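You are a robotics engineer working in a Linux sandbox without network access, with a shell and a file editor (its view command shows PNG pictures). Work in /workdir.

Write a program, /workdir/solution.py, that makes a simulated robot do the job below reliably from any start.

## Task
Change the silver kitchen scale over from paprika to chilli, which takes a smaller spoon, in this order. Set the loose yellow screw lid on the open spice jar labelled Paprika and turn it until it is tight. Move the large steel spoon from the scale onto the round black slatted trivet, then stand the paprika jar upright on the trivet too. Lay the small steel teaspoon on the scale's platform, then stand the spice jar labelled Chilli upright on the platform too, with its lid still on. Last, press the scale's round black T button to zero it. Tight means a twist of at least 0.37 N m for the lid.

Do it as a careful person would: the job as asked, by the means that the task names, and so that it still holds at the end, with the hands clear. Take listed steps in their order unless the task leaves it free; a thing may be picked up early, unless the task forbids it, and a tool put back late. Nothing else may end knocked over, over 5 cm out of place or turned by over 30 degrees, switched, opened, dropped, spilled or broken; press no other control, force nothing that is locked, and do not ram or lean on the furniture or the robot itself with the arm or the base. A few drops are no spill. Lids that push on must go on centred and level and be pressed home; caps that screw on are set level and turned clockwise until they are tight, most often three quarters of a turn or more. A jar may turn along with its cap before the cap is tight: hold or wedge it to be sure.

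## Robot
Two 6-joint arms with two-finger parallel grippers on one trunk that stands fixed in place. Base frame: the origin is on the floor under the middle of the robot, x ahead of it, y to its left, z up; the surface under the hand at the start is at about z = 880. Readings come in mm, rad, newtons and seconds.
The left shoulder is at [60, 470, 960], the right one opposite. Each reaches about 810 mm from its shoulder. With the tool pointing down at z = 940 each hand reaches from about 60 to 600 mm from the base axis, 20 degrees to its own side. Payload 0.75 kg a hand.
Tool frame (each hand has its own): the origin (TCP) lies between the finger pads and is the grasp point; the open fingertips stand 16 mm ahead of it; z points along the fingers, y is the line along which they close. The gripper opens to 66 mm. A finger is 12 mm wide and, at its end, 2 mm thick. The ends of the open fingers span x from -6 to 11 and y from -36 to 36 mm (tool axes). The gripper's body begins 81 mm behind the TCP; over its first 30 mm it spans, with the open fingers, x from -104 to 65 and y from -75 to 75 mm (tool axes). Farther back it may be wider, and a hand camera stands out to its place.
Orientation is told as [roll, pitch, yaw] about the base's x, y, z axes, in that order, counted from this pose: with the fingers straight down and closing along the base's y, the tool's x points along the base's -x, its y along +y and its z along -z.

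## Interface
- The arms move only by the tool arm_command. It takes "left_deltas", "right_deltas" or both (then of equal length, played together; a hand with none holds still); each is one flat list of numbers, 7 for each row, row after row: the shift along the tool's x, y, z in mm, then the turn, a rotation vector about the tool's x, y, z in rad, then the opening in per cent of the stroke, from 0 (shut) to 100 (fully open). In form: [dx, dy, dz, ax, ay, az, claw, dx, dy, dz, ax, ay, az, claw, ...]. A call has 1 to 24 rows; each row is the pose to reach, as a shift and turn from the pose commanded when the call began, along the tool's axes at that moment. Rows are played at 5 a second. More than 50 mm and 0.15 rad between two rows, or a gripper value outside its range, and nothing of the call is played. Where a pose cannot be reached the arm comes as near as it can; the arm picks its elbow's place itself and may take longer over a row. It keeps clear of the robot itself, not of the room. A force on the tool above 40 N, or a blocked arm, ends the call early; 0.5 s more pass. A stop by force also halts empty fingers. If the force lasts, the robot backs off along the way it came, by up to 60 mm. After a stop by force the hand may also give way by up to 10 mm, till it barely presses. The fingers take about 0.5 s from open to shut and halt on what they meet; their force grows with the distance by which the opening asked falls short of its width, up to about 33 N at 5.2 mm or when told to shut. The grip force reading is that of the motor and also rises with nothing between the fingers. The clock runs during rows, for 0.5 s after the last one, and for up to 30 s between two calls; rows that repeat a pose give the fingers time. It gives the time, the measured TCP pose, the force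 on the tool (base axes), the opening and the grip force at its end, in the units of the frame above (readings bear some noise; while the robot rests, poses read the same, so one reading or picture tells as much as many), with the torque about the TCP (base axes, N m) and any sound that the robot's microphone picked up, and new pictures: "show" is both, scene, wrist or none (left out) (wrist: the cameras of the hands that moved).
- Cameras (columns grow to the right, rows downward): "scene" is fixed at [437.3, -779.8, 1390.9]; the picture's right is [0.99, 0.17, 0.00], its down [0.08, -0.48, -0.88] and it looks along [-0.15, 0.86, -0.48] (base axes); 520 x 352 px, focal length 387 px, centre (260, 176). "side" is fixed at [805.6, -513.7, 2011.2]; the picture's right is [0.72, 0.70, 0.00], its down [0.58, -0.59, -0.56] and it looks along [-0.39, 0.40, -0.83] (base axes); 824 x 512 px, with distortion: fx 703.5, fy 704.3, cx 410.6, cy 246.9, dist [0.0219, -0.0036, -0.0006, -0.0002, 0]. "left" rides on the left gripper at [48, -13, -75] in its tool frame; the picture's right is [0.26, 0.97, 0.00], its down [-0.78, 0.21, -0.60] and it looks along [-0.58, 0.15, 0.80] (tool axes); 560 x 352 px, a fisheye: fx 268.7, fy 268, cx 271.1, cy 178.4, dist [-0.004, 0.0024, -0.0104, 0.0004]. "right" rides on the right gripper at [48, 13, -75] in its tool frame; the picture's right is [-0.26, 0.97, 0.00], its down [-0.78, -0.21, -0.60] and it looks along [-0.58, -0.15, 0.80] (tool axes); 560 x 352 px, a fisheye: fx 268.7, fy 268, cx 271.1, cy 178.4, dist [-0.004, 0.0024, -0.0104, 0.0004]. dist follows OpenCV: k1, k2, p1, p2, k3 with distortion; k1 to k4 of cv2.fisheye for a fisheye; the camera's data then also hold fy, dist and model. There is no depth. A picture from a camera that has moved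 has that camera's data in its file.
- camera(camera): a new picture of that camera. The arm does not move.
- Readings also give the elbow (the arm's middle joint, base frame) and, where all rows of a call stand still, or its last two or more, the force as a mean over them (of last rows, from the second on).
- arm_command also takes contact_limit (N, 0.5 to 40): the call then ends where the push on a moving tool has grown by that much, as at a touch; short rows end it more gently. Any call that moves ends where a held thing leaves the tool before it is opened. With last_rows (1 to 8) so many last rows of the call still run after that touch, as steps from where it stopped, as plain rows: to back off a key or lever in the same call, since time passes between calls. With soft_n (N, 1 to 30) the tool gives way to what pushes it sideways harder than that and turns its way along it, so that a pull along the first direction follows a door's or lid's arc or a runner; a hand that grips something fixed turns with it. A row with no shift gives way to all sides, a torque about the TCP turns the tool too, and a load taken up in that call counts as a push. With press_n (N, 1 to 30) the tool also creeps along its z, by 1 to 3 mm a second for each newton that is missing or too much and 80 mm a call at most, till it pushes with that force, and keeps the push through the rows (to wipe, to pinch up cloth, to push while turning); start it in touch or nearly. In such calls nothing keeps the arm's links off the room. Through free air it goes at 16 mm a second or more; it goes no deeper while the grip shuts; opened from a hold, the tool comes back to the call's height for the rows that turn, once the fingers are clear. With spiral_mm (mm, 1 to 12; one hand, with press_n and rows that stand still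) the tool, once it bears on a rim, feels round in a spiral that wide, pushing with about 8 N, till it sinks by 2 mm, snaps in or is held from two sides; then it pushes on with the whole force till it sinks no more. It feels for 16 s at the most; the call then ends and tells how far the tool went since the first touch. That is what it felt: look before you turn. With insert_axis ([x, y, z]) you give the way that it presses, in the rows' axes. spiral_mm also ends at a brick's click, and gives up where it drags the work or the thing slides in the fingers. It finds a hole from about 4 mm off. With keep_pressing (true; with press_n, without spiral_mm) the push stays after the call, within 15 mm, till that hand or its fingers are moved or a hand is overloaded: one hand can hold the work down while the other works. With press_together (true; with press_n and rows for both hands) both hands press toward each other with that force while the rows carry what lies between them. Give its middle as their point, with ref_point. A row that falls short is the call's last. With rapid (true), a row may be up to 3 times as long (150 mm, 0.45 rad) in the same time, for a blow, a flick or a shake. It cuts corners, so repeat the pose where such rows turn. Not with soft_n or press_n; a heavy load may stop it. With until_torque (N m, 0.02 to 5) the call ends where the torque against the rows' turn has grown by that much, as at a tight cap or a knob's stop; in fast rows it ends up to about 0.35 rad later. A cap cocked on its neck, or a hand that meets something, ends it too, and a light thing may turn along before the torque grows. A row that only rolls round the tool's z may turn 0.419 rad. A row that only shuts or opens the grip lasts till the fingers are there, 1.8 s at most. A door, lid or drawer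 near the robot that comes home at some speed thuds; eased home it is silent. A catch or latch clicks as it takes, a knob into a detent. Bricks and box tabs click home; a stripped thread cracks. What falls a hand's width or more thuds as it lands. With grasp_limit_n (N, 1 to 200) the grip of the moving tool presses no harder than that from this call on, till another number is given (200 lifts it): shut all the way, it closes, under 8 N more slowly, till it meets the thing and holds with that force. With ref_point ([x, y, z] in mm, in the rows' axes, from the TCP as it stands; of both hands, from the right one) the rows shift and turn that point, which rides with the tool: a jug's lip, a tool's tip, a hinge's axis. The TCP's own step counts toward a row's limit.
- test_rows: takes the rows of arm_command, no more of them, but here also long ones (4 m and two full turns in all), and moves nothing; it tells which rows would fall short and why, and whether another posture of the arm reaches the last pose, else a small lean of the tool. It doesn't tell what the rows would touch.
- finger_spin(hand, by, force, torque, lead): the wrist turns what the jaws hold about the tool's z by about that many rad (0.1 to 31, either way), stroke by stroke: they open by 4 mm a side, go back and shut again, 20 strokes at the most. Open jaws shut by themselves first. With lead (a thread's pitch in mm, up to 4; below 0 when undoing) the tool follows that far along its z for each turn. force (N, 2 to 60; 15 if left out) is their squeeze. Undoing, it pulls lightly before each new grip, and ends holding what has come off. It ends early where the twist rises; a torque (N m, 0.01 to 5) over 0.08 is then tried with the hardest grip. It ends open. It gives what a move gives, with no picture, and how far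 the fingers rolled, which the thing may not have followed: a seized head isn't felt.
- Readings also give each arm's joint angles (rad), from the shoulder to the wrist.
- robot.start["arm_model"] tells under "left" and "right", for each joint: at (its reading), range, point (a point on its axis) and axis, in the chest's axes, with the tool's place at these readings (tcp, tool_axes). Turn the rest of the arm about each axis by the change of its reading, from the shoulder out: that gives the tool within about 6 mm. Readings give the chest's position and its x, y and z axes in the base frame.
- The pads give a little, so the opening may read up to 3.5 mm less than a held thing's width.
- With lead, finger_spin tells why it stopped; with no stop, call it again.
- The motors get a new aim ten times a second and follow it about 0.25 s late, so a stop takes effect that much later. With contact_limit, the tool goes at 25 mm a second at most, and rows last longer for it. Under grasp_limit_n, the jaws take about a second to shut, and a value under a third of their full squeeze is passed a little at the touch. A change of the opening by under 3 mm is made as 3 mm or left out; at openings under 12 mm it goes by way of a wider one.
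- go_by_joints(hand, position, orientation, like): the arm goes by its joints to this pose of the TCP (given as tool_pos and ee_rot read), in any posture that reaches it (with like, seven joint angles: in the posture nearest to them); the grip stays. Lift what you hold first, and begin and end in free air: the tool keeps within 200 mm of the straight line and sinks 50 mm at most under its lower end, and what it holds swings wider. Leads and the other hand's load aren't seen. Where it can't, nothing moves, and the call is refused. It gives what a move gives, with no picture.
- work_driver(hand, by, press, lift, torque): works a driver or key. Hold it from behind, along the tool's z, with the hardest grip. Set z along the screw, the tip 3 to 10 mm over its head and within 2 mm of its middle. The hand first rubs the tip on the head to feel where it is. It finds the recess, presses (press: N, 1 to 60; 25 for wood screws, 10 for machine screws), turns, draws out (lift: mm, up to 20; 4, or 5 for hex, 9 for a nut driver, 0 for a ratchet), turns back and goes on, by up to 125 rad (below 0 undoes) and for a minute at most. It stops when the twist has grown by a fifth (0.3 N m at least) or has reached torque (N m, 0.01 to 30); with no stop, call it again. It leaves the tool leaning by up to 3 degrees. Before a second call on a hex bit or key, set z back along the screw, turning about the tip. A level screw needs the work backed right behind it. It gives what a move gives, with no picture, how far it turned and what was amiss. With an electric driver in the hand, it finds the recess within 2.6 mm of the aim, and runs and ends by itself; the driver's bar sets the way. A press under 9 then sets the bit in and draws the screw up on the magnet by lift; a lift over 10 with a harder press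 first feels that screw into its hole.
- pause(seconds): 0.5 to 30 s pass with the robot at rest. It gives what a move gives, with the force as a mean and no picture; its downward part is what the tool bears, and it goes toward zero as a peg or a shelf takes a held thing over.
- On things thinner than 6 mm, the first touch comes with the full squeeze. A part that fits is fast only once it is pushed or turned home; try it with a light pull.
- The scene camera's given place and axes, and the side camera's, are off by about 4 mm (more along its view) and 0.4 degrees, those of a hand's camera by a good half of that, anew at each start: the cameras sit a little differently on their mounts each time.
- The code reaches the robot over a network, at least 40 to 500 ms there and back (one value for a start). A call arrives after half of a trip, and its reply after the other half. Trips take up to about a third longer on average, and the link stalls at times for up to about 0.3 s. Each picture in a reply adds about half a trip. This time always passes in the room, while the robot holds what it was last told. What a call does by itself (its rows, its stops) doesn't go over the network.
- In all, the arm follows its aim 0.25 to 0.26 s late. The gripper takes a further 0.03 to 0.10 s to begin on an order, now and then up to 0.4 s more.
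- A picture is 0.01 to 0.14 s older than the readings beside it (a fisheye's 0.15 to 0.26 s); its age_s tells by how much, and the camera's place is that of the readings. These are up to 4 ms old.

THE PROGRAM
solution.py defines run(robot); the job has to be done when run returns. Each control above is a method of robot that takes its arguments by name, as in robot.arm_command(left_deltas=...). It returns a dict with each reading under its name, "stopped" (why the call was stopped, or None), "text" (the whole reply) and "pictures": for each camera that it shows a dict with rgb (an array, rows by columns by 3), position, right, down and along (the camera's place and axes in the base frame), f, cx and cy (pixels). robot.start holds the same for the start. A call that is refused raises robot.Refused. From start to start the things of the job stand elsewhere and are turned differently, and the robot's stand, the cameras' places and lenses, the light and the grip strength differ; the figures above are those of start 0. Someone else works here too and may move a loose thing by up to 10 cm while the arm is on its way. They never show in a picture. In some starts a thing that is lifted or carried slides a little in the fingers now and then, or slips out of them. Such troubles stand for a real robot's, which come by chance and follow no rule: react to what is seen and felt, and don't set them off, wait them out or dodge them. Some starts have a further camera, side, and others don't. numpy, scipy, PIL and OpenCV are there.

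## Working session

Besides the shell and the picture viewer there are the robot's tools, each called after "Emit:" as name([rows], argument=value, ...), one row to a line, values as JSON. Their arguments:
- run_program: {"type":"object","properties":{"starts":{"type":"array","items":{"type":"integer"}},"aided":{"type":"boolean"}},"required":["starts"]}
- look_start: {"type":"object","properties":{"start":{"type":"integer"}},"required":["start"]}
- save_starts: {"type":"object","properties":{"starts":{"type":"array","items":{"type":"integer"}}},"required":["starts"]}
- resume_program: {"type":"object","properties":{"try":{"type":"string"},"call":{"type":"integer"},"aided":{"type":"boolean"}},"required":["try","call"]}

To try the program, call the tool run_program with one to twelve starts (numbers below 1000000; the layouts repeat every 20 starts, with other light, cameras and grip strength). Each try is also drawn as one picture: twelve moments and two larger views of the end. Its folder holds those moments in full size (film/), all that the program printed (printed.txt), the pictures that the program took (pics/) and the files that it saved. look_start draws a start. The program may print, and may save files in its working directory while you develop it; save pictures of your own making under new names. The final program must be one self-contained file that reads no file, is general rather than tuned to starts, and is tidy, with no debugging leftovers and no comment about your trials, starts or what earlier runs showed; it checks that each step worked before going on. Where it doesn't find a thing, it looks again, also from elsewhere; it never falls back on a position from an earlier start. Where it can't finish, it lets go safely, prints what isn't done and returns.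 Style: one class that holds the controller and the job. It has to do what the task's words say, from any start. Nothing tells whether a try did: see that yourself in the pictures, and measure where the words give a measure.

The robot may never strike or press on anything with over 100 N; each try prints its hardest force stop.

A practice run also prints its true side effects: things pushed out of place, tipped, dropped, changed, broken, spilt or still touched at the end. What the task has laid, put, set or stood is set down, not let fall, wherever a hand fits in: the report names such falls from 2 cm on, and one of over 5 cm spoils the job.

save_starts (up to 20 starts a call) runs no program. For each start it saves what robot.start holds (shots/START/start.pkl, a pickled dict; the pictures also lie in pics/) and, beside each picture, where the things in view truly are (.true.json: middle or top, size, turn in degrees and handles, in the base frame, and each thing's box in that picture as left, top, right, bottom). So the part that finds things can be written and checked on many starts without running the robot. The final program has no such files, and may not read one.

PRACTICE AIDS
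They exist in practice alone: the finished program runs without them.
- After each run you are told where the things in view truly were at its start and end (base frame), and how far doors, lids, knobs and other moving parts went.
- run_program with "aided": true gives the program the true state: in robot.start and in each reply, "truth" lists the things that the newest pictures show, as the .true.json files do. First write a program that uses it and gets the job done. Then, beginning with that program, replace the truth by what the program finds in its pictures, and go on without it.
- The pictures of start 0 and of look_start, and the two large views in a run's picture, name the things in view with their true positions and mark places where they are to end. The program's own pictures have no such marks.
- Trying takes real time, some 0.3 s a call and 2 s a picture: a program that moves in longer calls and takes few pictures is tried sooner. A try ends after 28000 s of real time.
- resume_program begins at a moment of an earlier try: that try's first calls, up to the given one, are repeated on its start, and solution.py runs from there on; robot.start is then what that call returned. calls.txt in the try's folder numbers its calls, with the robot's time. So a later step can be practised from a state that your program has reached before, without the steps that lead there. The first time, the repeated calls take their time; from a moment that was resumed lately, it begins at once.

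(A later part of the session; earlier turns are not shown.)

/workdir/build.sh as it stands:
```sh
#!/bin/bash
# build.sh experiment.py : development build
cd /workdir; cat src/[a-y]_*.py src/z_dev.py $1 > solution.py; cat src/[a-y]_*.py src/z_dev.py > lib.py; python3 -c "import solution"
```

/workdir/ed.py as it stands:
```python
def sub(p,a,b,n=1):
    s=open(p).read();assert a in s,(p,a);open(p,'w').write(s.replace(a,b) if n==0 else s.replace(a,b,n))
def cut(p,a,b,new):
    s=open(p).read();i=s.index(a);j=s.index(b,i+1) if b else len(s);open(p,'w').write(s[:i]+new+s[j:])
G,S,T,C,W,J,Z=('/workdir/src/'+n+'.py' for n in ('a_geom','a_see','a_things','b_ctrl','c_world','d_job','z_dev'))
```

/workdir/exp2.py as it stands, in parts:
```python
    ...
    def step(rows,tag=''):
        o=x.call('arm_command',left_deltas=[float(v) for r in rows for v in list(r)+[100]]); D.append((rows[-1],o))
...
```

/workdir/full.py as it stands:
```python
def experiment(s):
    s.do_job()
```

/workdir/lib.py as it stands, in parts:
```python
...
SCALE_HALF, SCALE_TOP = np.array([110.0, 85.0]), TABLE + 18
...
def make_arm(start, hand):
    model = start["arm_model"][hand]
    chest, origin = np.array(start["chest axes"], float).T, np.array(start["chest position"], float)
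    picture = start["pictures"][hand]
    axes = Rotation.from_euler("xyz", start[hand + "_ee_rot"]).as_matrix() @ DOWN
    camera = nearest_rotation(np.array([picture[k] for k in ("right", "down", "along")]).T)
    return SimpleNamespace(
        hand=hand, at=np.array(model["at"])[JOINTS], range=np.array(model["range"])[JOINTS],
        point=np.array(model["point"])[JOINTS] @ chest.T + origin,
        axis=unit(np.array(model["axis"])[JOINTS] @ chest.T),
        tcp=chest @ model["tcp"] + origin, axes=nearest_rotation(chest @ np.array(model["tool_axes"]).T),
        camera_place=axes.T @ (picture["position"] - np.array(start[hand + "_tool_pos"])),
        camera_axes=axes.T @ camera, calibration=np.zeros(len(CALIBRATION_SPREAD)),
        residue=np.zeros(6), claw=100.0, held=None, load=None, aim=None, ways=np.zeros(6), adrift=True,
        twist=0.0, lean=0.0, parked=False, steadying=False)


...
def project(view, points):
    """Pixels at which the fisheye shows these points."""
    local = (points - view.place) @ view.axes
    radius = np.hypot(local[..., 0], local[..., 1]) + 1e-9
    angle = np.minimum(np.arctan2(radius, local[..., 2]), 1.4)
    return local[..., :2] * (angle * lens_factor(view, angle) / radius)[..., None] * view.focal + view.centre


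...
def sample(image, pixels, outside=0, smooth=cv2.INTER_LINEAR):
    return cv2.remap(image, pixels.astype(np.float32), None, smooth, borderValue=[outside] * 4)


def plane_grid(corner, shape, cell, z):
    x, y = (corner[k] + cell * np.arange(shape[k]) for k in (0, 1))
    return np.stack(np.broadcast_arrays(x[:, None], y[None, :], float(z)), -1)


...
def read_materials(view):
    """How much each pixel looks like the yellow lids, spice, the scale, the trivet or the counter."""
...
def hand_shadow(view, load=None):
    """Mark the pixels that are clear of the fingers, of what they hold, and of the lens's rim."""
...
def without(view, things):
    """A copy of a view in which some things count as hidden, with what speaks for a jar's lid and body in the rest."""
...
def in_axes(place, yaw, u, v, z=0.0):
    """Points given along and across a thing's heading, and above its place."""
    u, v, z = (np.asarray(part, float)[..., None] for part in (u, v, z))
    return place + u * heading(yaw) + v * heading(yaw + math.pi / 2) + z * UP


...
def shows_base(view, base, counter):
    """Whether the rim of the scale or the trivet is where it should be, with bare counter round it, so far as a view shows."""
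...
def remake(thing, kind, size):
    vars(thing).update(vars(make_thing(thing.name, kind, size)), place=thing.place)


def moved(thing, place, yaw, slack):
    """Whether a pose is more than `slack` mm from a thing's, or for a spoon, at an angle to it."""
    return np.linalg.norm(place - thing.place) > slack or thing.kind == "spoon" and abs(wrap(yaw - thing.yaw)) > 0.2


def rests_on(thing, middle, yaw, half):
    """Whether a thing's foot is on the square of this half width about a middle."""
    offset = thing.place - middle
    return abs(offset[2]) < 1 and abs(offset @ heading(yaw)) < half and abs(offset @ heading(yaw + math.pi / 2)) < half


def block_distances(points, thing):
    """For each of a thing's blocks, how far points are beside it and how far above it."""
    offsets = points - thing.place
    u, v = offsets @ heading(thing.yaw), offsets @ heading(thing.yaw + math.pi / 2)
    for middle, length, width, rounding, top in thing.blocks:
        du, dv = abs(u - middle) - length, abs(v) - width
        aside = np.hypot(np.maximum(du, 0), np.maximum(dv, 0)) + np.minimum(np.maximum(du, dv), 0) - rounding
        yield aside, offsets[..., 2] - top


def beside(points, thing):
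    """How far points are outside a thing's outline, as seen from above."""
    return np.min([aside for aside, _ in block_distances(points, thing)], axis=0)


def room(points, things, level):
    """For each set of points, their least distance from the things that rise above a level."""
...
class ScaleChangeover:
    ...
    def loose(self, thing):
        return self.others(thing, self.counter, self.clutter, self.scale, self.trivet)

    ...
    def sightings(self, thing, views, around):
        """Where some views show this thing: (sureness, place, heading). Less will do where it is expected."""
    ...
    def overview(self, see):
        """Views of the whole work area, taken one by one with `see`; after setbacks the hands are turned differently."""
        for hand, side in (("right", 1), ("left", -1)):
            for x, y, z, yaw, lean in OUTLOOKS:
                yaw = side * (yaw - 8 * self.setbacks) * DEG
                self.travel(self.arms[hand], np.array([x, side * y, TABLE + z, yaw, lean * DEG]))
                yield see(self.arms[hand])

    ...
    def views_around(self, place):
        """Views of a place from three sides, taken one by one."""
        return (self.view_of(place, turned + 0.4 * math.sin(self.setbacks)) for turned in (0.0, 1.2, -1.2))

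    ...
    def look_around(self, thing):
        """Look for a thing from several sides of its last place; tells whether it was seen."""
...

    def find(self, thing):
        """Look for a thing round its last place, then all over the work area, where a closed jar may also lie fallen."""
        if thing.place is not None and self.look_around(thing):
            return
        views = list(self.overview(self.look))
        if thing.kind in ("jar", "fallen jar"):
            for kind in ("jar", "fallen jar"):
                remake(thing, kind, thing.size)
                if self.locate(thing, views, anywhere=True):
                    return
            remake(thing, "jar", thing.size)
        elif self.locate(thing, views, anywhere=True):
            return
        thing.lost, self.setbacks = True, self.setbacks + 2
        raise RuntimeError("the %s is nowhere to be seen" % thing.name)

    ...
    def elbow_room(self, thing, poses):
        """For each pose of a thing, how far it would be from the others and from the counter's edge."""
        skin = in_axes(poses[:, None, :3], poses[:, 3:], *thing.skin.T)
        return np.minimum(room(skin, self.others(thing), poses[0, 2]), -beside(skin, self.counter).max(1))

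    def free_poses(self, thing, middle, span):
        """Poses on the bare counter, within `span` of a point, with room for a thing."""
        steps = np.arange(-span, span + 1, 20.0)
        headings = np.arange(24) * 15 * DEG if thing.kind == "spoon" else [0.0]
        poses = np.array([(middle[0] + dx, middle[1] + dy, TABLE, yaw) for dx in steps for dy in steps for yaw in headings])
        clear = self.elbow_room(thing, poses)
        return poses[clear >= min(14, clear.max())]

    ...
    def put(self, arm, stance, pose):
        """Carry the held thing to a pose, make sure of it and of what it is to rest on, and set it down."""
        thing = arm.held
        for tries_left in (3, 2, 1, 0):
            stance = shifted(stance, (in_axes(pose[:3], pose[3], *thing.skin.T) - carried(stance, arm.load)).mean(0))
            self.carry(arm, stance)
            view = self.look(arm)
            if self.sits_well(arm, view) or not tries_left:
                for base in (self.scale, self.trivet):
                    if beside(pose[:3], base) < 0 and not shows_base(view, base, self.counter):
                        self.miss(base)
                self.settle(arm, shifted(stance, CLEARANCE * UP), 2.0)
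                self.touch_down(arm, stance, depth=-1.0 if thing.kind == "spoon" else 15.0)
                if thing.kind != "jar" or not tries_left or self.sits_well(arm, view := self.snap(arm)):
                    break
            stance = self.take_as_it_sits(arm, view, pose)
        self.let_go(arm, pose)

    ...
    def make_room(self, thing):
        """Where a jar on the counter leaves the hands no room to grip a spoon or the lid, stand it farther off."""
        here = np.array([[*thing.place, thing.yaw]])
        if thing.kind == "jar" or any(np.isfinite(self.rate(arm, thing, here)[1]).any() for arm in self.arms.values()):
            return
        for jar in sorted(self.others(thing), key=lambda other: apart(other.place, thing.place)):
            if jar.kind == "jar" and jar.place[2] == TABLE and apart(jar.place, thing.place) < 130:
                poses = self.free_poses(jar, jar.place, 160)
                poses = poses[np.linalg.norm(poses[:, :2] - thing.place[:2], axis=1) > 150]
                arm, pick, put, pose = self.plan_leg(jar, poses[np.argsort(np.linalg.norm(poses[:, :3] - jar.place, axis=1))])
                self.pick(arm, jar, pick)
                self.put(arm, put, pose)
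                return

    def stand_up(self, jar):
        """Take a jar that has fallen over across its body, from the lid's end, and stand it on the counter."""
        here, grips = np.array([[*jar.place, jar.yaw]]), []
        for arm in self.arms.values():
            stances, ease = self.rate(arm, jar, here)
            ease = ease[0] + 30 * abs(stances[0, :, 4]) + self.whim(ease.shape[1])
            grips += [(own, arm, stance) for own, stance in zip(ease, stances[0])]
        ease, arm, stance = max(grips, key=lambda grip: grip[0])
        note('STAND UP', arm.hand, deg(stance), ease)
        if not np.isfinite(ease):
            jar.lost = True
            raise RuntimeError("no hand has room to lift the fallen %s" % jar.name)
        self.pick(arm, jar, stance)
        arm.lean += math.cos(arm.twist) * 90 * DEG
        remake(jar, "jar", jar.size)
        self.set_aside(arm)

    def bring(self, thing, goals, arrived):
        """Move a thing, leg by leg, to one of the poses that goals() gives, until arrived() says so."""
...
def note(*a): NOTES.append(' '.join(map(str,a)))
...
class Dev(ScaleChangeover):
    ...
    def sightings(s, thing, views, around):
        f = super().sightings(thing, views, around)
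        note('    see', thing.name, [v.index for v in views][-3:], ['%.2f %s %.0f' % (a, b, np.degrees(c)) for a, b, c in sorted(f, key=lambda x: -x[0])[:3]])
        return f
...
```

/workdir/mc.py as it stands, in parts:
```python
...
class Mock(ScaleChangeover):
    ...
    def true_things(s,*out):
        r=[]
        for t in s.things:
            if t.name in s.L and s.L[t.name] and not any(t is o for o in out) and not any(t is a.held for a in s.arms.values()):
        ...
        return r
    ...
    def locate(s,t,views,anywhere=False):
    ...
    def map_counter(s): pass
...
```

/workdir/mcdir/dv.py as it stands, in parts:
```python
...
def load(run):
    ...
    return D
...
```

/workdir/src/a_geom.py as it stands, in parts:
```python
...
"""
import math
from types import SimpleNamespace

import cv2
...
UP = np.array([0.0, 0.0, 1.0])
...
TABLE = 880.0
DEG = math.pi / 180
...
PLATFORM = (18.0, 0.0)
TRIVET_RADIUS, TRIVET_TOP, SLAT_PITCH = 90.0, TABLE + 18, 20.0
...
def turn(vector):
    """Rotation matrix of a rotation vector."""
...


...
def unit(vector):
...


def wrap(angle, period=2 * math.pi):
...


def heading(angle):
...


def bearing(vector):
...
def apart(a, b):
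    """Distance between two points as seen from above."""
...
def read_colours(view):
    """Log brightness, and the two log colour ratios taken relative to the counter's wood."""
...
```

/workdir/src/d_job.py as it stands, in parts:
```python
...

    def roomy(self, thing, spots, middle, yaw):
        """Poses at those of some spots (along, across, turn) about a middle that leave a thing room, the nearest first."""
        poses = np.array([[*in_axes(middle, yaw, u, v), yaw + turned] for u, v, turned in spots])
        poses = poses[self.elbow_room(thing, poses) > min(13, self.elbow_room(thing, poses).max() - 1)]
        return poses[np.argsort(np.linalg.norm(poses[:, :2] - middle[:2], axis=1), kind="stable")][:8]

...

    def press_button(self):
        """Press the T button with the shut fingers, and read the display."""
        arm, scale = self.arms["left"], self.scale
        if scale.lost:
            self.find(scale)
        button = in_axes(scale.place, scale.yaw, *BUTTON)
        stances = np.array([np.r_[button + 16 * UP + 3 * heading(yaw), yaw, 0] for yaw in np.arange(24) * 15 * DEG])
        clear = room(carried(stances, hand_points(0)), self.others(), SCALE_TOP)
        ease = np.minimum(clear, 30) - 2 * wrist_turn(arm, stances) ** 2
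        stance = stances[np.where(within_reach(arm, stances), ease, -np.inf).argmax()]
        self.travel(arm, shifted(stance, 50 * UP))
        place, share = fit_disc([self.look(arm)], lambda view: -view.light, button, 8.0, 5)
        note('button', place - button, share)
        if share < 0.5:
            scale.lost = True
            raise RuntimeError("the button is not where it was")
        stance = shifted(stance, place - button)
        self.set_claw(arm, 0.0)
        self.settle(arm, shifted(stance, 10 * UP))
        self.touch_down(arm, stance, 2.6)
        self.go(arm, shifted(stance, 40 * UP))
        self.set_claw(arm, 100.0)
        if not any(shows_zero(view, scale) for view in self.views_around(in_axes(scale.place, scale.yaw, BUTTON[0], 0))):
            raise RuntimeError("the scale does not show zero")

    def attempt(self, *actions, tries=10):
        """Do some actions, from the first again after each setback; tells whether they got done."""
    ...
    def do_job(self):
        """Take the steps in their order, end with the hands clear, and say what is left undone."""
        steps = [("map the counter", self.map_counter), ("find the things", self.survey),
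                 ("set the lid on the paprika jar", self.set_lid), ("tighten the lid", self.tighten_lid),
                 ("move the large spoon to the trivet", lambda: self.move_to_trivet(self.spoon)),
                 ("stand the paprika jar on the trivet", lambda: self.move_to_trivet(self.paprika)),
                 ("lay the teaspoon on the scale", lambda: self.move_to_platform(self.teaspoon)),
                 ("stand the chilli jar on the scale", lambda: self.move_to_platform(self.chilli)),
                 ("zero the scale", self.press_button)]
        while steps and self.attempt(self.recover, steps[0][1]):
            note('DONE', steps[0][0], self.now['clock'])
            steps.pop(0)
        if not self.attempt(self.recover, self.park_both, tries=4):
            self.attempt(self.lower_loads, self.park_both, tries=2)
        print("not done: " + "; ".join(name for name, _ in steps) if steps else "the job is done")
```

View /workdir/tmp/a.png

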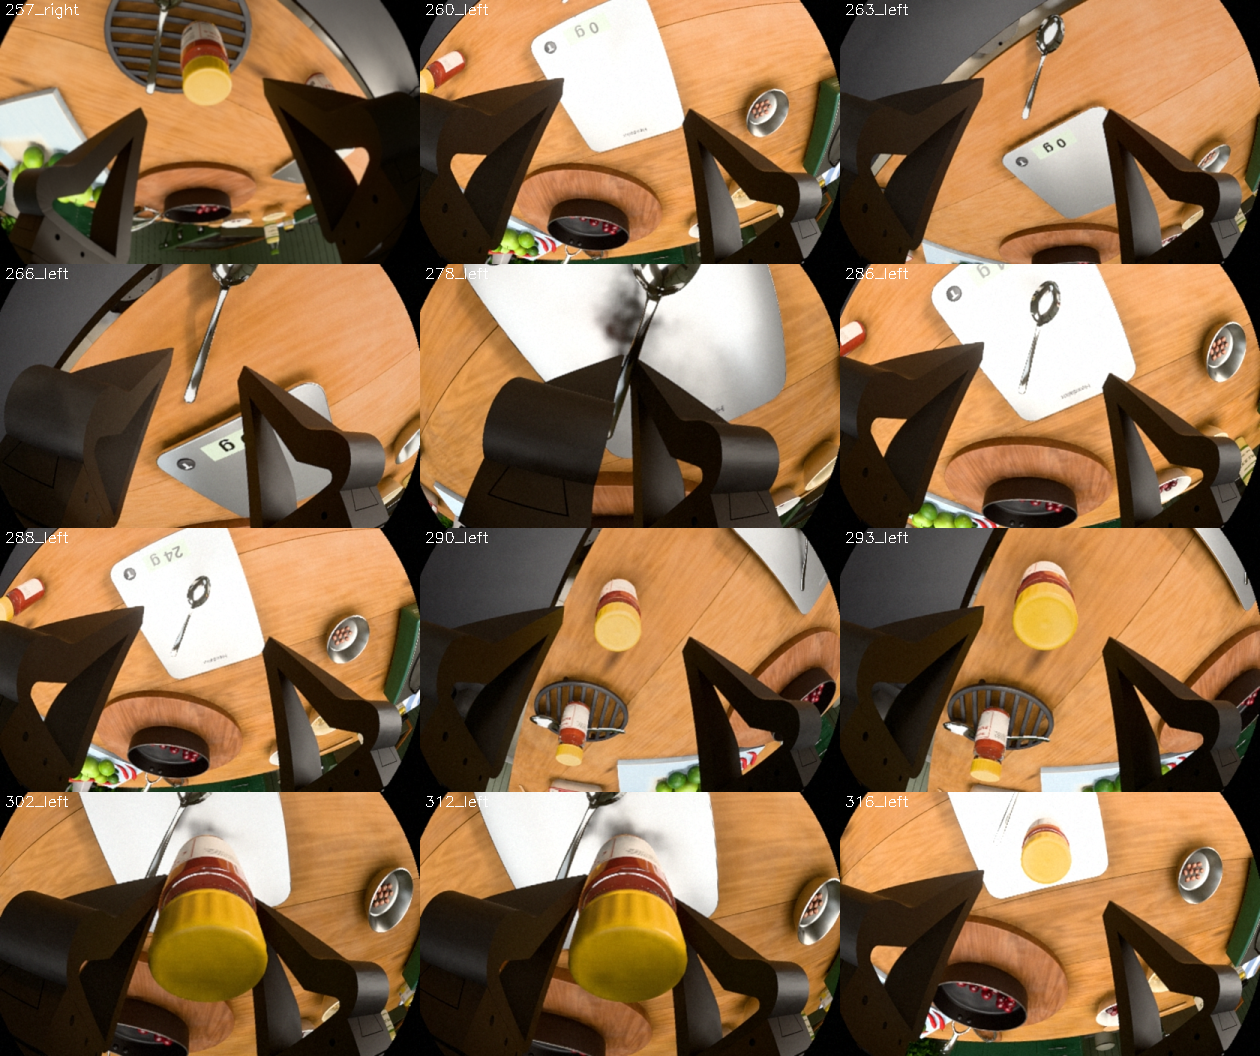

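```bash
cd /workdir && python3 - <<'E'
import cv2,glob,numpy as np
f=['runs/041_start703/pics/%s_left.png'%n for n in (288,316,318,333)]
ims=[cv2.imread(x) for x in f]
for im,x in zip(ims,f): cv2.putText(im,x.split('/')[-1][:-4],(4,14),0,0.5,(255,255,255),1)
cv2.imwrite('tmp/a.png',np.vstack([np.hstack(ims[i:i+2]) for i in range(0,4,2)]))
E
tail -42 runs/041_start703/calls.txt | cut -c1-110 | head -8
```

```text
253 411.4 s camera
254 413.6 s arm_command
255 413.6 s camera
256 415.3 s arm_command
257 416.9 s arm_command
258 417.9 s arm_command
259 418.9 s arm_command
260 419.8 s arm_command
```

View /workdir/tmp/a.png

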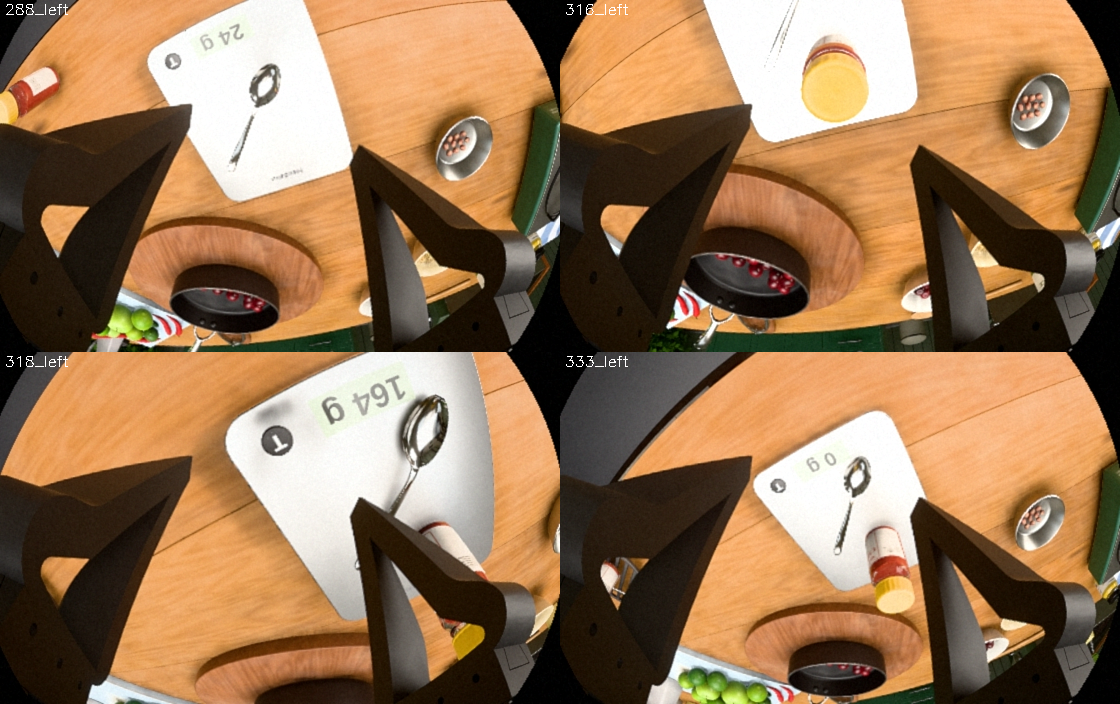

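```bash
cd /workdir && python3 - <<'E'
import cv2,glob,numpy as np,json
from lib import *
def top(f):
    j=json.load(open(f[:-4]+'.json'));return j
print(top('runs/041_start703/pics/302_left.png'))
ims=[]
for n in (286,288,302,312,316,318):
    f='runs/041_start703/pics/%s_left.png'%n;j=top(f)
    v=SimpleNamespace(rgb=cv2.imread(f),focal=np.array([j['f'],j['fy']]),centre=np.array([j['cx'],j['cy']]),lens=j['dist'],place=np.array(j['position']),axes=np.array([j[k] for k in('right','down','along')]).T)
    g=plane_grid(np.array([290,70.]),(390,390),2/3,SCALE_TOP+2)
    im=sample(v.rgb,project(v,g)).copy();cv2.putText(im,str(n),(4,14),0,0.5,(255,0,0),1);ims.append(im)
cv2.imwrite('tmp/a.png',np.vstack([np.hstack(ims[i:i+3]) for i in (0,3)]))
E
```

```text
{'position': [411.4, 221.0, 1072.5], 'right': [0.2168, 0.9757, -0.0306], 'down': [0.7916, -0.1573, 0.5905], 'along': [0.5713, -0.1522, -0.8065], 'f': 268.7, 'cx': 271.1, 'cy': 178.4, 'fy': 268.0, 'dist': [-0.004, 0.0024, -0.0104, 0.0004], 'model': 'fisheye', 'age_s': 0.208}
```

View /workdir/tmp/a.png

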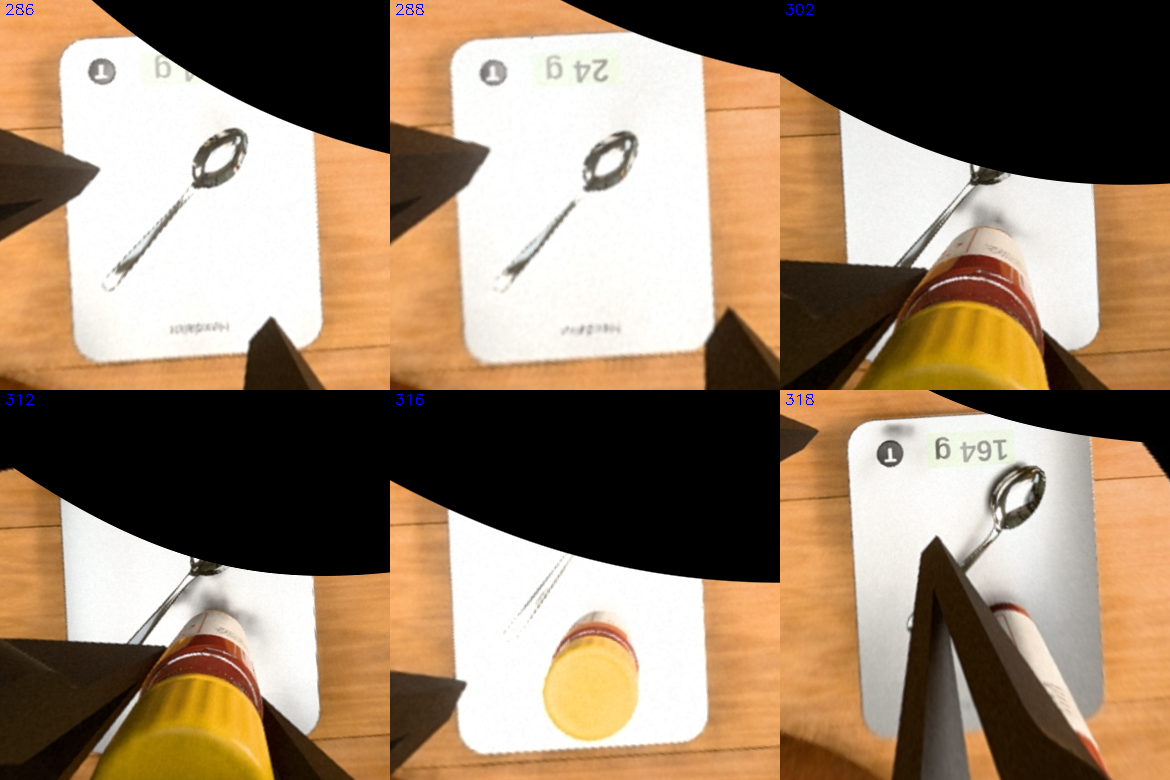

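```bash
cd /workdir && grep -n -A40 "LEG teaspoon" runs/040_start687/notes.txt | grep -E "see|LEG|carry|slid" | cut -c1-150; cat > t72.py <<'E'
from dv import *
import sys,lib
class Fake(ScaleChangeover):
    def __init__(s,things):
        s.things=things;s.arms={}
        (s.counter,s.clutter,s.scale,s.trivet,s.lid,s.chilli,s.paprika,s.spoon,s.teaspoon)=things
for d in sorted(sum([glob.glob('runs/%s*'%p) for p in sys.argv[1:]],[])):
    try: D=pickle.load(open(d+'/log.pkl','rb'))
    except: continue
    V=D['views'];out=[];F=Fake(D['things'])
    def prep(v): read_colours(v);read_materials(v);hand_shadow(v,v.load);return v
    for th,jar in ((F.spoon,6),(F.teaspoon,5)):
        if th.place is None: continue
        vs=[v for v in V if v.tag.startswith(('let_go','view_of')) and v.things[jar].place is not None and apart(v.things[jar].place,F.things[jar].place)<8 and apart(v.tool[0],th.place)<170 and not v.held]
        for v in vs:
            f=sorted(F.sightings(th,[prep(v)],th.place),key=lambda x:-x[0])
            good=[x for x in f if not moved(th,x[1],x[2],14)];bad=[x for x in f if moved(th,x[1],x[2],14)]
            out.append('%s/%s %.2f'%(th.name[0],v.tag[0],good[0][0] if good else 0)+('(%.2f %.0fmm %.0f)'%(bad[0][0],apart(bad[0][1],th.place),np.degrees(wrap(bad[0][2]-th.yaw))) if bad else ''))
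    print(d[9:],*out,sep=' | ',flush=True)
E
python3 t72.py 034 040
```

```text
126:LEG teaspoon left [229.7 274.1 897.2 -85.8   0. ] -> [420.1 248.  915.2 315.4   0. ] 0.0s
128-    see teaspoon [37] ['3.16 [231.1 260.2 880. ] -87', '3.16 [231.3 259.9 880. ] -87', '3.16 [231.3 259.9 880. ] -87']
138-  carry 14 gap 5.9 z 917.0 935.0 mid [332.8 258.9 934.9 -63.2  -0.1] 0.1s
145-    see teaspoon [40] ['2.49 [431.4 236.7 898. ] -45', '2.48 [431.5 236.5 898. ] -45', '2.48 [431.7 236.4 898. ] -45']
147-LEG chilli jar left [409.7  68.5 948.  315.    0. ] -> [460.2 266.3 966.  330.    0. ] 0.1s
149-    see chilli jar [41] ['2.56 [409.3  69.6 880. ] 0', '2.56 [409.3  69.6 880. ] 0', '2.52 [409.2  69.6 880. ] 0']
151-    see chilli jar [42] ['2.56 [409.4  69.8 880. ] 0', '2.56 [409.4  69.8 880. ] 0', '2.56 [409.4  69.8 880. ] 0']
154-  carry 16 gap 42.3 z 966.0 998.0 mid [451.1 161.7 997.8 -30.    0. ] 0.9s
156-    slid 23.6 tilt 1.0
159-  carry 2 gap 37.1 z 1010.0 1010.0 mid [ 460.   266.2 1010.1  -30.     1.5] 0.0s
161-    slid 1.1 tilt 3.0
start505 | l/l 1.96 | t/l 2.62 | t/v 1.42(1.08 15mm -2)
start508 | l/l 1.73 | t/l 0.00 | t/v 2.41(1.23 22mm 26)
start512 | l/l 2.97 | t/l 1.85 | t/v 1.50(1.10 16mm -2)
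start513 | l/l 2.86(1.14 25mm -1) | t/l 1.73
start514 | l/l 2.22 | t/l 1.66 | t/v 1.08(1.89 31mm -0)
start515 | l/l 2.19 | t/l 0.00 | t/v 2.36(1.13 15mm 18)
start516 | t/l 0.00 | t/v 2.31(1.49 17mm 22)
start517 | l/l 1.90 | t/l 1.89
start518 | l/v 0.00(1.18 108mm -99) | l/v 0.00(1.63 115mm -100) | l/v 0.00(1.61 111mm -99) | t/v 0.00 | t/v 0.00(1.03 180mm 41) | t/v 0.00(1.07 179mm 42) | t/v 0.00(1.41 154mm 169)
start519 | t/v 2.17(1.15 9mm 170)
start518 | t/l 2.83 | t/v 2.55
start603 | l/l 3.00 | t/l 2.21 | t/v 2.15(1.85 19mm 26)
start628 | l/l 1.61 | t/l 2.92 | t/v 2.22
start641 | l/l 1.67 | t/l 1.89 | t/v 2.46(1.26 31mm 26)
start644 | l/l 0.00 | t/l 2.40 | t/v 1.65
start654 | l/l 1.08 | t/l 1.71 | t/v 2.00(1.16 20mm 26)
start664 | l/l 0.00 | t/l 2.69 | t/v 1.48
start670 | l/l 0.00 | t/l 2.49 | t/v 2.17
start678 | l/l 2.35 | t/l 2.30 | t/v 2.42
start687 | l/l 0.00 | t/l 0.00(1.87 60mm 47) | t/v 0.00
start692 | l/l 2.74(1.05 42mm -0) | t/l 2.74 | t/v 1.85
start696 | l/l 1.19 | t/l 2.70(1.51 5mm 168) | t/v 2.24
```

```bash
cd /workdir && cat mc.py && cat e9.py
```

```text
# planning Monte Carlo: ideal arms, ideal sight; python3 mc.py first last [mix]
from dv import *
import sys, io, contextlib, lib
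START=pickle.load(open('shots/0/start.pkl','rb'))
class Rb:
    start=START
    class Refused(Exception): pass
KEY={'scale':'kitchen scale','trivet':'trivet','lid':'lid','chilli jar':'chilli','paprika jar':'paprika','large spoon':'spoon','teaspoon':'teaspoon'}
def layout(n):
    T=truth(n);L={}
    for name,k in KEY.items():
        c,y=T[k]
        z={'scale':SCALE_TOP,'trivet':TRIVET_TOP,'paprika jar':SCALE_TOP,'large spoon':SCALE_TOP}.get(name,TABLE)
        L[name]=[at_height(c,z),0.0 if name=='scale' else y]
    L['counter']=[np.array([L['scale'][0][0]-220,0,TABLE]),0.0]
    return L
class Mock(ScaleChangeover):
    def __init__(s,L,rng,mover):
        s.q={h:np.array(START[h+'_joint angles'])[JOINTS] for h in HANDS};s.L=L;s.rng=rng;s.mover=mover;s.rows=0;s.events=[];s.least=(99,'');s.high=0;s.legs=0
        super().__init__(Rb)
        s.now=dict(START);s.now['left_moment']=[0,0,0]
    def joints(s,a): return s.q[a.hand]
    def true_things(s,*out):
        r=[]
        for t in s.things:
            if t.name in s.L and s.L[t.name] and not any(t is o for o in out) and not any(t is a.held for a in s.arms.values()):
                c=copy.copy(t);c.place,c.yaw=s.L[t.name];r.append(c)
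        return r
    def follow(s,a,path):
        a.parked=False;s.rows+=len(path)+4
        T=[t for t in s.true_things(s.target,s.paprika if s.target is s.lid or s.screwing else None) if t.kind not in('counter','scale','trivet')]
        for q in path:
            s.q[a.hand]=q;p,R=s.pose(a);pts=hand_points(s.gap(a))
            if a.load is not None: pts=np.vstack([pts,a.load])
            for t in T:
                d=float(room(p+pts@R.T,[t],0))
                if d<s.least[0]: s.least=(round(d,1),t.name+'/'+str(s.target and s.target.name))
    target=None;screwing=False
    def mend_aim(s,a): pass
    def set_claw(s,a,claw,force=200):
        a.claw=claw;s.rows+=5
    def gap(s,a):
        if a.claw>0: return .66*a.claw
        return np.mean(a.held.width) if a.held else 38.0
    def touch_down(s,a,st,push=1.1,depth=15): s.go(a,st);return -1.0
    def snap(s,a,picture=None): return SimpleNamespace(tool=s.pose(a))
    def look(s,a): return s.snap(a)
    def locate(s,t,views,anywhere=False):
        if not s.L.get(t.name): return False
        t.place,t.yaw=s.L[t.name][0]+np.r_[s.rng.normal(0,.7,2),0],s.L[t.name][1];t.lost=False;return True
    def map_counter(s): pass
    def survey(s):
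        s.counter.place,s.counter.yaw=s.L['counter']
        for t in s.things[2:]: s.locate(t,None)
        s.clutter.place,s.clutter.yaw=in_axes(s.counter.place,0,SCALE_HALF[0]-beside(s.scale.place,s.counter),0,25),0.0
    def shove(s,t):
        for _ in range(100):
            p,y=s.L[t.name];d=s.rng.uniform(40,100)*heading(np.array(s.rng.uniform(0,7)));pose=np.r_[p+d,y+s.rng.normal(0,.25)]
            sk=in_axes(pose[:3],pose[3],*t.skin.T)
            if room(sk,s.true_things(t),p[2])>4 and beside(sk,s.counter).max()<0 and beside(sk,s.clutter).min()>0 and (p[2]==TABLE or beside(pose[:3],s.scale)<-35):
                s.L[t.name]=[pose[:3],pose[3]];s.events.append('shove %s %s'%(t.name,pose[:2].round()));return
    def pick(s,a,t,st):
        s.target=t;s.legs+=1
        if s.mover and s.rng.random()<s.mover: s.mover=0;s.shove(t)
        super().pick(a,t,st)
    def plan_carry(s,a,g):
        r=super().plan_carry(a,g)
        if a.held is not s.lid: s.high=max(s.high,r[:,2].max()-r[0,2]+0)
        return r
    def let_go(s,a,pose):
        s.L[a.held.name]=[pose[:3]+np.r_[s.rng.normal(0,1.5,2),0],pose[3]+s.rng.normal(0,.02)];super().let_go(a,pose)
    def sits_well(s,a,v): return True
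    def seat_lid(s,a,seat,yaw,lean):
        s.go(a,gripping(s.lid,seat,0.0,yaw,lean));s.L['lid']=None
    def tighten_lid(s):
        s.screwing=True;super().tighten_lid();s.screwing=False
    def screw_down(s,a,first):
        s.now['left_moment']=[0,0,0]
        for yaw in first-np.arange(0,271,15)*DEG: s.go(a,gripping(s.lid,s.paprika.place+87*UP,0.0,yaw,0.0))
        s.go(a,raised(a,s.stance(a),TRAVEL+20))
lib.read_steel=lambda v,*a:v
lib.shows_trivet=lambda *a:True
lib.gauge_jar=lambda *a:(0,None,0)
lib.shows_zero=lambda *a:True
lib.fit_disc=lambda v,i,p,r,s:(p,1.0)
lib.fit_spoon=lambda v,size,p,y,whole=True:(1.0,p,y)
LAY=[layout(n) for n in range(20)]
def mixed(rng):
    while True:
        base=LAY[rng.integers(20)];L=copy.deepcopy(base);m=Mock(L,rng,0);m.counter.place,m.counter.yaw=L['counter']
        for name in ('trivet','chilli jar','teaspoon','paprika jar','large spoon'):
            o=LAY[rng.integers(20)];sh=base['scale'][0]-o['scale'][0]
            L[name]=[o[name][0]+sh+np.r_[rng.normal(0,12 if name in('paprika jar','large spoon') else 22,2),0],o[name][1]+(rng.uniform(0,7) if name=='trivet' else rng.normal(0,.1))]
        ok=True;TT=m.true_things()
        for t in TT:
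            if t.kind in('counter','scale'): continue
            sk=ring(t.place-18*UP,90) if t.kind=='trivet' else in_axes(t.place,t.yaw,*t.skin.T)
            ok&=room(sk,[o for o in TT if o is not t],sk[:,2].min())>(20 if t.kind!='trivet' else 15) and beside(sk,m.counter).max()<-2
            if t.name in('paprika jar','large spoon'): ok&=beside(t.place,[o for o in TT if o.kind=='scale'][0])<-20
        if ok: return L
def one(seed,mix,verbose=False):
    rng=np.random.default_rng(seed);L=mixed(rng) if mix else copy.deepcopy(LAY[seed%20]);L0=copy.deepcopy(L)
    m=Mock(L,rng,0.25);o=io.StringIO();NOTES.clear()
    with contextlib.redirect_stdout(o): m.do_job()
    out=o.getvalue().strip().split('\n')
    sb=[l[9:] for l in out[:-1] if 'has moved' not in l]
    bad=out[-1]!='the job is done'
    print(seed,'FAIL' if bad else 'ok','legs',m.legs,'least',m.least,'high %d'%m.high,m.events,sorted(set(sb)),out[-1][:50] if bad else '',flush=True)
    if verbose: print({k:(v[0][:2].round(),round(np.degrees(v[1]))) for k,v in L0.items()});print(out)
    return m
if __name__=='__main__':
    for seed in range(int(sys.argv[1]),int(sys.argv[2])): one(seed,len(sys.argv)>3,int(sys.argv[2])-int(sys.argv[1])==1)
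def true_jar(s,th):
    T=s.now.get('truth') or []
    jars=[t for t in T if t['name']=='spice jar'];lids=[t for t in T if t['name']=='lid']
    if not jars or not lids: return None
    j=min(jars,key=lambda t:apart(t['centre'],th.place));c=np.array(j['centre'])
    l=np.array(min(lids,key=lambda t:np.linalg.norm(t['centre']-c))['centre'])
    if np.linalg.norm(l-c)>55: return None
    return c,unit(l-c),j['tilt']
def lay(s,th,pose):
    f=make_thing(th.name,'fallen jar',th.size);opts=[]
    things=s.things;s.things=[t for t in things if t is not th]
    for arm in s.arms.values():
        st,e=s.rate(arm,f,pose[None])
        for k in range(st.shape[1]):
            if np.isfinite(e[0,k]):
                tw=st[0,k,3]-pose[3];lean=st[0,k,4]+math.cos(tw)*90*DEG
                arm.held,arm.lean=th,lean
                pk,pe=s.rate(arm,th,np.array([[*th.place,0]]));arm.held=None
                opts.append((e[0,k]+pe[0,0],arm,pk[0,0],st[0,k]))
    s.things=things
    e,arm,pk,pt=max(opts,key=lambda o:o[0],default=(-np.inf,0,0,0))
    if not np.isfinite(e): return False
    note('LAY',arm.hand,deg(pk),deg(pt))
    th.faint=True
    s.pick(arm,th,pk);s.carry(arm,pt);s.settle(arm,shifted(pt,12*UP),2.0);s.touch_down(arm,pt);s.open_hand(arm,100.0);s.withdraw(arm)
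    remake(th,'fallen jar',th.size);th.place,th.yaw=pose[:3],pose[3]
    return True
def experiment(s):
    s.map_counter();s.survey();th=s.chilli;rng=np.random.default_rng(int(s.trivet.place[0]))
    for k in range(3):
        for _ in range(40):
            yaw=rng.uniform(-math.pi,math.pi)
            if k%3==0: p=np.array([s.counter.place[0]+rng.uniform(80,220),rng.uniform(-150,100),TABLE])
            elif k%3==1: p=s.trivet.place+np.r_[rng.uniform(-20,20,2),0]
            else: p=s.scale.place+np.r_[rng.uniform(-50,50,2),0]
            pose=np.r_[p,yaw];f=make_thing('x','fallen jar',103.)
            if room(in_axes(p,yaw,*f.skin.T),s.others(th),p[2])>12 and lay(s,th,pose): break
        else: print(k,'no place');continue
        try:
            remake(th,'jar',th.size);th.lost=True;th.faint=False;th.place=th.place+np.r_[rng.uniform(-35,35,2),0];t0=s.now['clock']
            s.find(th);t=true_jar(s,th)
            print(k,'laid',deg(np.r_[pose,0])[:4],'found',th.kind,th.place,np.degrees(th.yaw).round(),'%.0fs'%(s.now['clock']-t0))
            if th.kind!='fallen jar': break
            def up():
                if th.lost: s.find(th)
                if th.kind=='fallen jar': s.stand_up(th)
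            s.attempt(s.recover,up,tries=5);print('   stood',[l for l in NOTES if l.startswith('STAND')][-1],[l for l in NOTES if l.startswith('  touch')][-1][:14],th.place,true_jar(s,th))
        except RuntimeError as e:
            print('   ERR',e)
            try: s.recover()
            except RuntimeError as e: print('ERR2',e)
            if th.kind!='jar' or th.lost: break
```

```bash
cd /workdir && python3 - <<'E'
from ed import *
cut(W,'    def find(self, thing):','    def map_counter','''    def search(self, thing):
        """Look for a thing all over the work area, where a closed jar may also lie fallen; tells whether it was seen."""
        views = list(self.overview(self.look))
        if thing.kind not in ("jar", "fallen jar"):
            return self.locate(thing, views, anywhere=True)
        for kind in ("jar", "fallen jar"):
            remake(thing, kind, thing.size)
            if self.locate(thing, views, anywhere=True):
                return True
        remake(thing, "jar", thing.size)
        return False

    def find(self, thing):
        """Look for a thing round its last place, then all over the work area."""
        if (thing.place is None or not self.look_around(thing)) and not self.search(thing):
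            thing.lost, self.setbacks = True, self.setbacks + 2
            raise RuntimeError("the %s is nowhere to be seen" % thing.name)

    def look_again(self, things, place):
        """See whether some things round a place are still where they were set down, and seek those that are not."""
        views = []
        for view in self.views_around(place):
            views.append(view)
            things = [thing for thing in things
                      if all(moved(thing, *pose, 14.0) for _, *pose in self.sightings(thing, [view], thing.place))]
            if not things:
                return
        for thing in things:
            note('  !! AGAIN', thing.name)
            if not self.locate(thing, views) and not self.search(thing):
                print("the %s was set down, but cannot be made out any more" % thing.name)

''')
cut(W,'''                poses = self.free_poses(jar, jar.place, 160)''','    def stand_up','''                self.stand_aside(jar, thing)
                return

    def stand_aside(self, jar, *things):
        """Stand a jar on the counter, well away from some things."""
        def away(places):
            return np.min([np.linalg.norm(places[..., :2] - thing.place[:2], axis=-1) for thing in things], axis=0)

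        def goals():
            poses = self.free_poses(jar, jar.place, 180)
            poses = poses[away(poses) >= min(150, away(poses).max())]
            return poses[np.argsort(np.linalg.norm(poses[:, :3] - jar.place, axis=1))]

        self.bring(jar, goals, lambda: jar.place[2] == TABLE and away(jar.place) > 140)

''')
cut(T,'def rests_on','def block_distances','''def middle_of(base):
    """The middle of the trivet's top, or of the scale's platform."""
    return in_axes(base.place, base.yaw, *PLATFORM) if base.kind == "scale" else base.place


def rests_on(thing, base):
    """Whether a thing stands or lies as it should, well within the trivet or the scale's platform."""
    along, across, above = (thing.place - middle_of(base)) @ turn(base.yaw * UP)
    return thing.kind != "fallen jar" and abs(above) < 1 and max(abs(along), abs(across)) < 48


''')
cut(J,'    def roomy','    def press_button','''    def poses_on(self, base, thing):
        """Poses that leave a thing room on the trivet or the scale's platform, the best first.

        A spoon goes across the slats or beside the platform's diagonal, best on the far side from the jar that follows.
        A jar goes near to the middle, and on the trivet over a gap between two slats.
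        """
        best = middle = middle_of(base)
        if thing.kind == "spoon":
            if base is self.trivet:
                jar, spots = self.paprika, [(u, 5 * end, end * math.pi / 2) for u in (-20, 20) for end in (1, -1)]
            else:
                diagonals = np.arange(45, 360, 90) * DEG
                jar, spots = self.chilli, [(*in_axes(0, yaw, 3, side)[:2], yaw) for yaw in diagonals for side in (16, -16)]
            best = middle + 100 * heading(bearing(middle - jar.place))
        else:
            lanes = np.array([-1.5, -0.5, 0.5, 1.5]) * SLAT_PITCH if base is self.trivet else range(-40, 41, 5)
            spots = [(u, v, 0) for u in range(-45, 46, 5) for v in lanes]
        poses = np.array([[*in_axes(middle, base.yaw, u, v), base.yaw + turned] for u, v, turned in spots])
        clear = self.elbow_room(thing, poses)
        poses = poses[clear > min(13, clear.max() - 1)]
        return poses[np.argsort(np.linalg.norm(poses[:, :3] - best, axis=1), kind="stable")][:8]

    def move_onto(self, base, thing):
        self.find(base)
        self.bring(thing, lambda: self.poses_on(base, thing), lambda: rests_on(thing, base))

    def keep_on(self, base, spoon, jar):
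        """See that a spoon and a jar are still on the trivet or the scale; if not, put them back, in their order."""
        self.look_again([jar, spoon], middle_of(base))
        if rests_on(spoon, base) and rests_on(jar, base):
            return
        if not rests_on(spoon, base):
            self.stand_aside(jar, base, spoon)
            self.move_onto(base, spoon)
        self.move_onto(base, jar)
        raise RuntimeError("things had to be put back on the %s" % base.name)

''')
cut(J,'''        steps = [("map the counter"''','''        if not self.attempt(self.recover, self.park_both''','''        check_trivet = partial(self.keep_on, self.trivet, self.spoon, self.paprika)
        check_scale = partial(self.keep_on, self.scale, self.teaspoon, self.chilli)
        steps = [("map the counter", self.map_counter),
                 ("find the things", self.survey),
                 ("set the lid on the paprika jar", self.set_lid),
                 ("tighten the lid", self.tighten_lid),
                 ("move the large spoon to the trivet", partial(self.move_onto, self.trivet, self.spoon)),
                 ("stand the paprika jar on the trivet", partial(self.move_onto, self.trivet, self.paprika)),
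                 ("see that both are on the trivet", check_trivet),
                 ("lay the teaspoon on the scale", partial(self.move_onto, self.scale, self.teaspoon)),
                 ("stand the chilli jar on the scale", partial(self.move_onto, self.scale, self.chilli)),
                 ("see that nothing has left the trivet", check_trivet),
                 ("zero the scale, with both things on it before and after", check_scale, self.press_button, check_scale)]
        while steps and self.attempt(self.recover, *steps[0][1:]):
            note('DONE', steps[0][0], self.now['clock'])
            steps.pop(0)
''')
sub(J,'"; ".join(name for name, _ in steps)','"; ".join(step[0] for step in steps)')
sub(G,'import math\n','import math\nfrom functools import partial\n')
sub(W,'not shows_base(view, base, self.counter)','not shows_base(without(view, self.loose(thing)), base, self.counter)')
s=open('mc.py').read()
s=s.replace('lib.shows_trivet=lambda *a:True','lib.shows_base=lambda *a:True\nlib.without=lambda v,*a:v')
s=s.replace("    def map_counter(s): pass","""    def map_counter(s): pass
    late=0
    def sightings(s,t,views,around): return [(2,*s.L[t.name])]
    def look_again(s,things,place):
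        if s.late and s.rng.random()<s.late:
            s.late=0;t=things[s.rng.integers(2)];base=s.trivet if beside(t.place,s.trivet)<0 else s.scale
            for _ in range(100):
                p,y=s.L[t.name];p=p+s.rng.uniform(40,100)*heading(np.array(s.rng.uniform(0,7)));y=y+s.rng.normal(0,.25)
                sk=in_axes(p,y,*t.skin.T)
                if beside(p,base)<-22 and room(sk,s.true_things(t),p[2])>4:
                    s.L[t.name]=[p,y];s.events.append('late %s %s'%(t.name,(p-middle_of(base))[:2].round()));break
        super().look_again(things,place)""")
s=s.replace("m=Mock(L,rng,0.25);","m=Mock(L,rng,0.25);m.late=0.3;")
s=s.replace("if 'has moved' not in l]","if 'has moved' not in l and 'put back' not in l]")
open('mc.py','w').write(s)
E
./build.sh full.py && (timeout 500 python3 mc.py 0 20 > tmp/m1.txt & timeout 500 python3 mc.py 20 40 mix > tmp/m2.txt; wait) ; cat tmp/m1.txt tmp/m2.txt | sed 's/least//; s/shove [a-z ]*\[[^]]*\]/S/' | cut -c1-170
```

```text
0 ok legs 12  (13.4, 'large spoon/paprika jar') high 18 ['S', 'late teaspoon [ 67. -16.]'] [] 
1 ok legs 8  (13.2, 'large spoon/paprika jar') high 78 ['S'] [] 
2 ok legs 8  (12.6, 'chilli jar/paprika jar') high 24 ['S', 'late large spoon [ 32. -26.]'] [] 
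3 ok legs 8  (4.7, 'large spoon/paprika jar') high 18 ['late paprika jar [-17. -59.]'] [] 
4 ok legs 8  (12.3, 'paprika jar/large spoon') high 18 ['S', 'late large spoon [ 36. -11.]'] [] 
5 ok legs 11  (14.9, 'teaspoon/chilli jar') high 18 ['S', 'late teaspoon [53. -5.]'] [] 
6 ok legs 9  (13.8, 'teaspoon/chilli jar') high 28 ['S', 'late paprika jar [35. 50.]'] [] 
7 ok legs 10  (13.6, 'paprika jar/large spoon') high 28 ['S', 'late large spoon [66.  6.]'] [] 
8 ok legs 11  (13.4, 'chilli jar/paprika jar') high 35 ['S', 'late large spoon [44. 37.]'] [] 
9 ok legs 7  (12.4, 'chilli jar/paprika jar') high 18 [] [] 
10 ok legs 11  (11.7, 'chilli jar/paprika jar') high 24 ['S', 'late large spoon [ 63. -22.]'] [] 
11 ok legs 11  (11.8, 'chilli jar/large spoon') high 18 ['S', 'late teaspoon [ 7. 56.]'] [] 
12 ok legs 7  (13.3, 'teaspoon/chilli jar') high 18 [] [] 
13 ok legs 9  (12.4, 'chilli jar/large spoon') high 18 ['S', 'late chilli jar [-16. -60.]'] [] 
14 ok legs 11  (9.8, 'large spoon/paprika jar') high 84 ['S', 'late large spoon [  3. -55.]'] [] 
15 ok legs 7  (13.5, 'chilli jar/large spoon') high 18 ['S'] [] 
16 ok legs 10  (12.4, 'large spoon/paprika jar') high 19 ['late large spoon [ 54. -22.]'] [] 
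17 ok legs 8  (10.5, 'chilli jar/large spoon') high 35 ['S'] [] 
18 ok legs 11  (8.7, 'teaspoon/chilli jar') high 78 ['S', 'late teaspoon [-67.  36.]'] [] 
19 ok legs 7  (12.8, 'teaspoon/chilli jar') high 78 [] [] 
20 ok legs 8  (11.6, 'chilli jar/large spoon') high 18 ['S'] [] 
21 ok legs 8  (13.4, 'large spoon/paprika jar') high 18 ['S', 'late chilli jar [ 12. -42.]'] [] 
22 ok legs 9  (5.5, 'large spoon/paprika jar') high 18 ['S', 'late paprika jar [64. 11.]'] [] 
23 ok legs 10  (3.0, 'large spoon/paprika jar') high 18 ['late large spoon [20. 49.]'] [] 
24 ok legs 8  (13.3, 'teaspoon/chilli jar') high 18 ['S'] [] 
25 ok legs 8  (15.4, 'large spoon/paprika jar') high 18 ['S'] [] 
26 ok legs 9  (5.6, 'teaspoon/paprika jar') high 18 ['S', 'late paprika jar [-61.  26.]'] [] 
27 ok legs 9  (5.2, 'large spoon/paprika jar') high 18 ['S', 'late paprika jar [58. 28.]'] [] 
28 ok legs 11  (11.4, 'chilli jar/large spoon') high 18 ['S', 'late large spoon [ 16. -64.]'] [] 
29 ok legs 8  (10.2, 'teaspoon/chilli jar') high 35 ['S', 'late chilli jar [10. 60.]'] [] 
30 ok legs 7  (14.5, 'teaspoon/chilli jar') high 18 ['late large spoon [52. -4.]'] [] 
31 ok legs 9  (12.5, 'teaspoon/chilli jar') high 18 ['S', 'late chilli jar [-93. -43.]'] [] 
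32 ok legs 8  (6.8, 'chilli jar/paprika jar') high 18 ['S'] [] 
33 ok legs 9  (12.8, 'teaspoon/chilli jar') high 25 ['S'] [] 
34 ok legs 8  (12.1, 'teaspoon/chilli jar') high 18 ['S'] [] 
35 ok legs 11  (2.7, 'teaspoon/chilli jar') high 18 ['S', 'late teaspoon [-24.  57.]'] [] 
36 ok legs 8  (4.1, 'large spoon/paprika jar') high 35 ['S', 'late large spoon [-47.  33.]'] [] 
37 ok legs 9  (5.1, 'teaspoon/chilli jar') high 33 ['S', 'late chilli jar [-57.  20.]'] [] 
38 ok legs 9  (14.1, 'teaspoon/chilli jar') high 99 ['S', 'late large spoon [52. 28.]'] [] 
39 ok legs 11  (4.2, 'large spoon/paprika jar') high 18 ['S', 'late large spoon [33. 48.]'] [] 
```

```bash
cd /workdir && cat > e11.py <<'E'
def experiment(s):
    plain=s.move_onto;done=set()
    def staged(base,thing):
        if thing.kind!='spoon' or thing.name in done: return plain(base,thing)
        s.find(base)
        def goals():
            P=s.poses_on(base,thing);m=middle_of(base)
            way=unit(P[0,:3]-m);P=P[(P[:,:3]-m)@way>10]
            if base is s.scale: way=np.sign(way[1])*np.array([0.3*np.sign(way[0]),1,0])
            s.off=(38 if base is s.trivet else 46)*way
            return P+np.r_[s.off,0]
        s.bring(thing,goals,lambda:beside(thing.place,base)<0)
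        done.add(thing.name);print('staged',thing.name,(thing.place-middle_of(base)).round());thing.place=thing.place-s.off
    s.move_onto=staged
    s.do_job()
E
./build.sh e11.py
```

```text
(no output)
```

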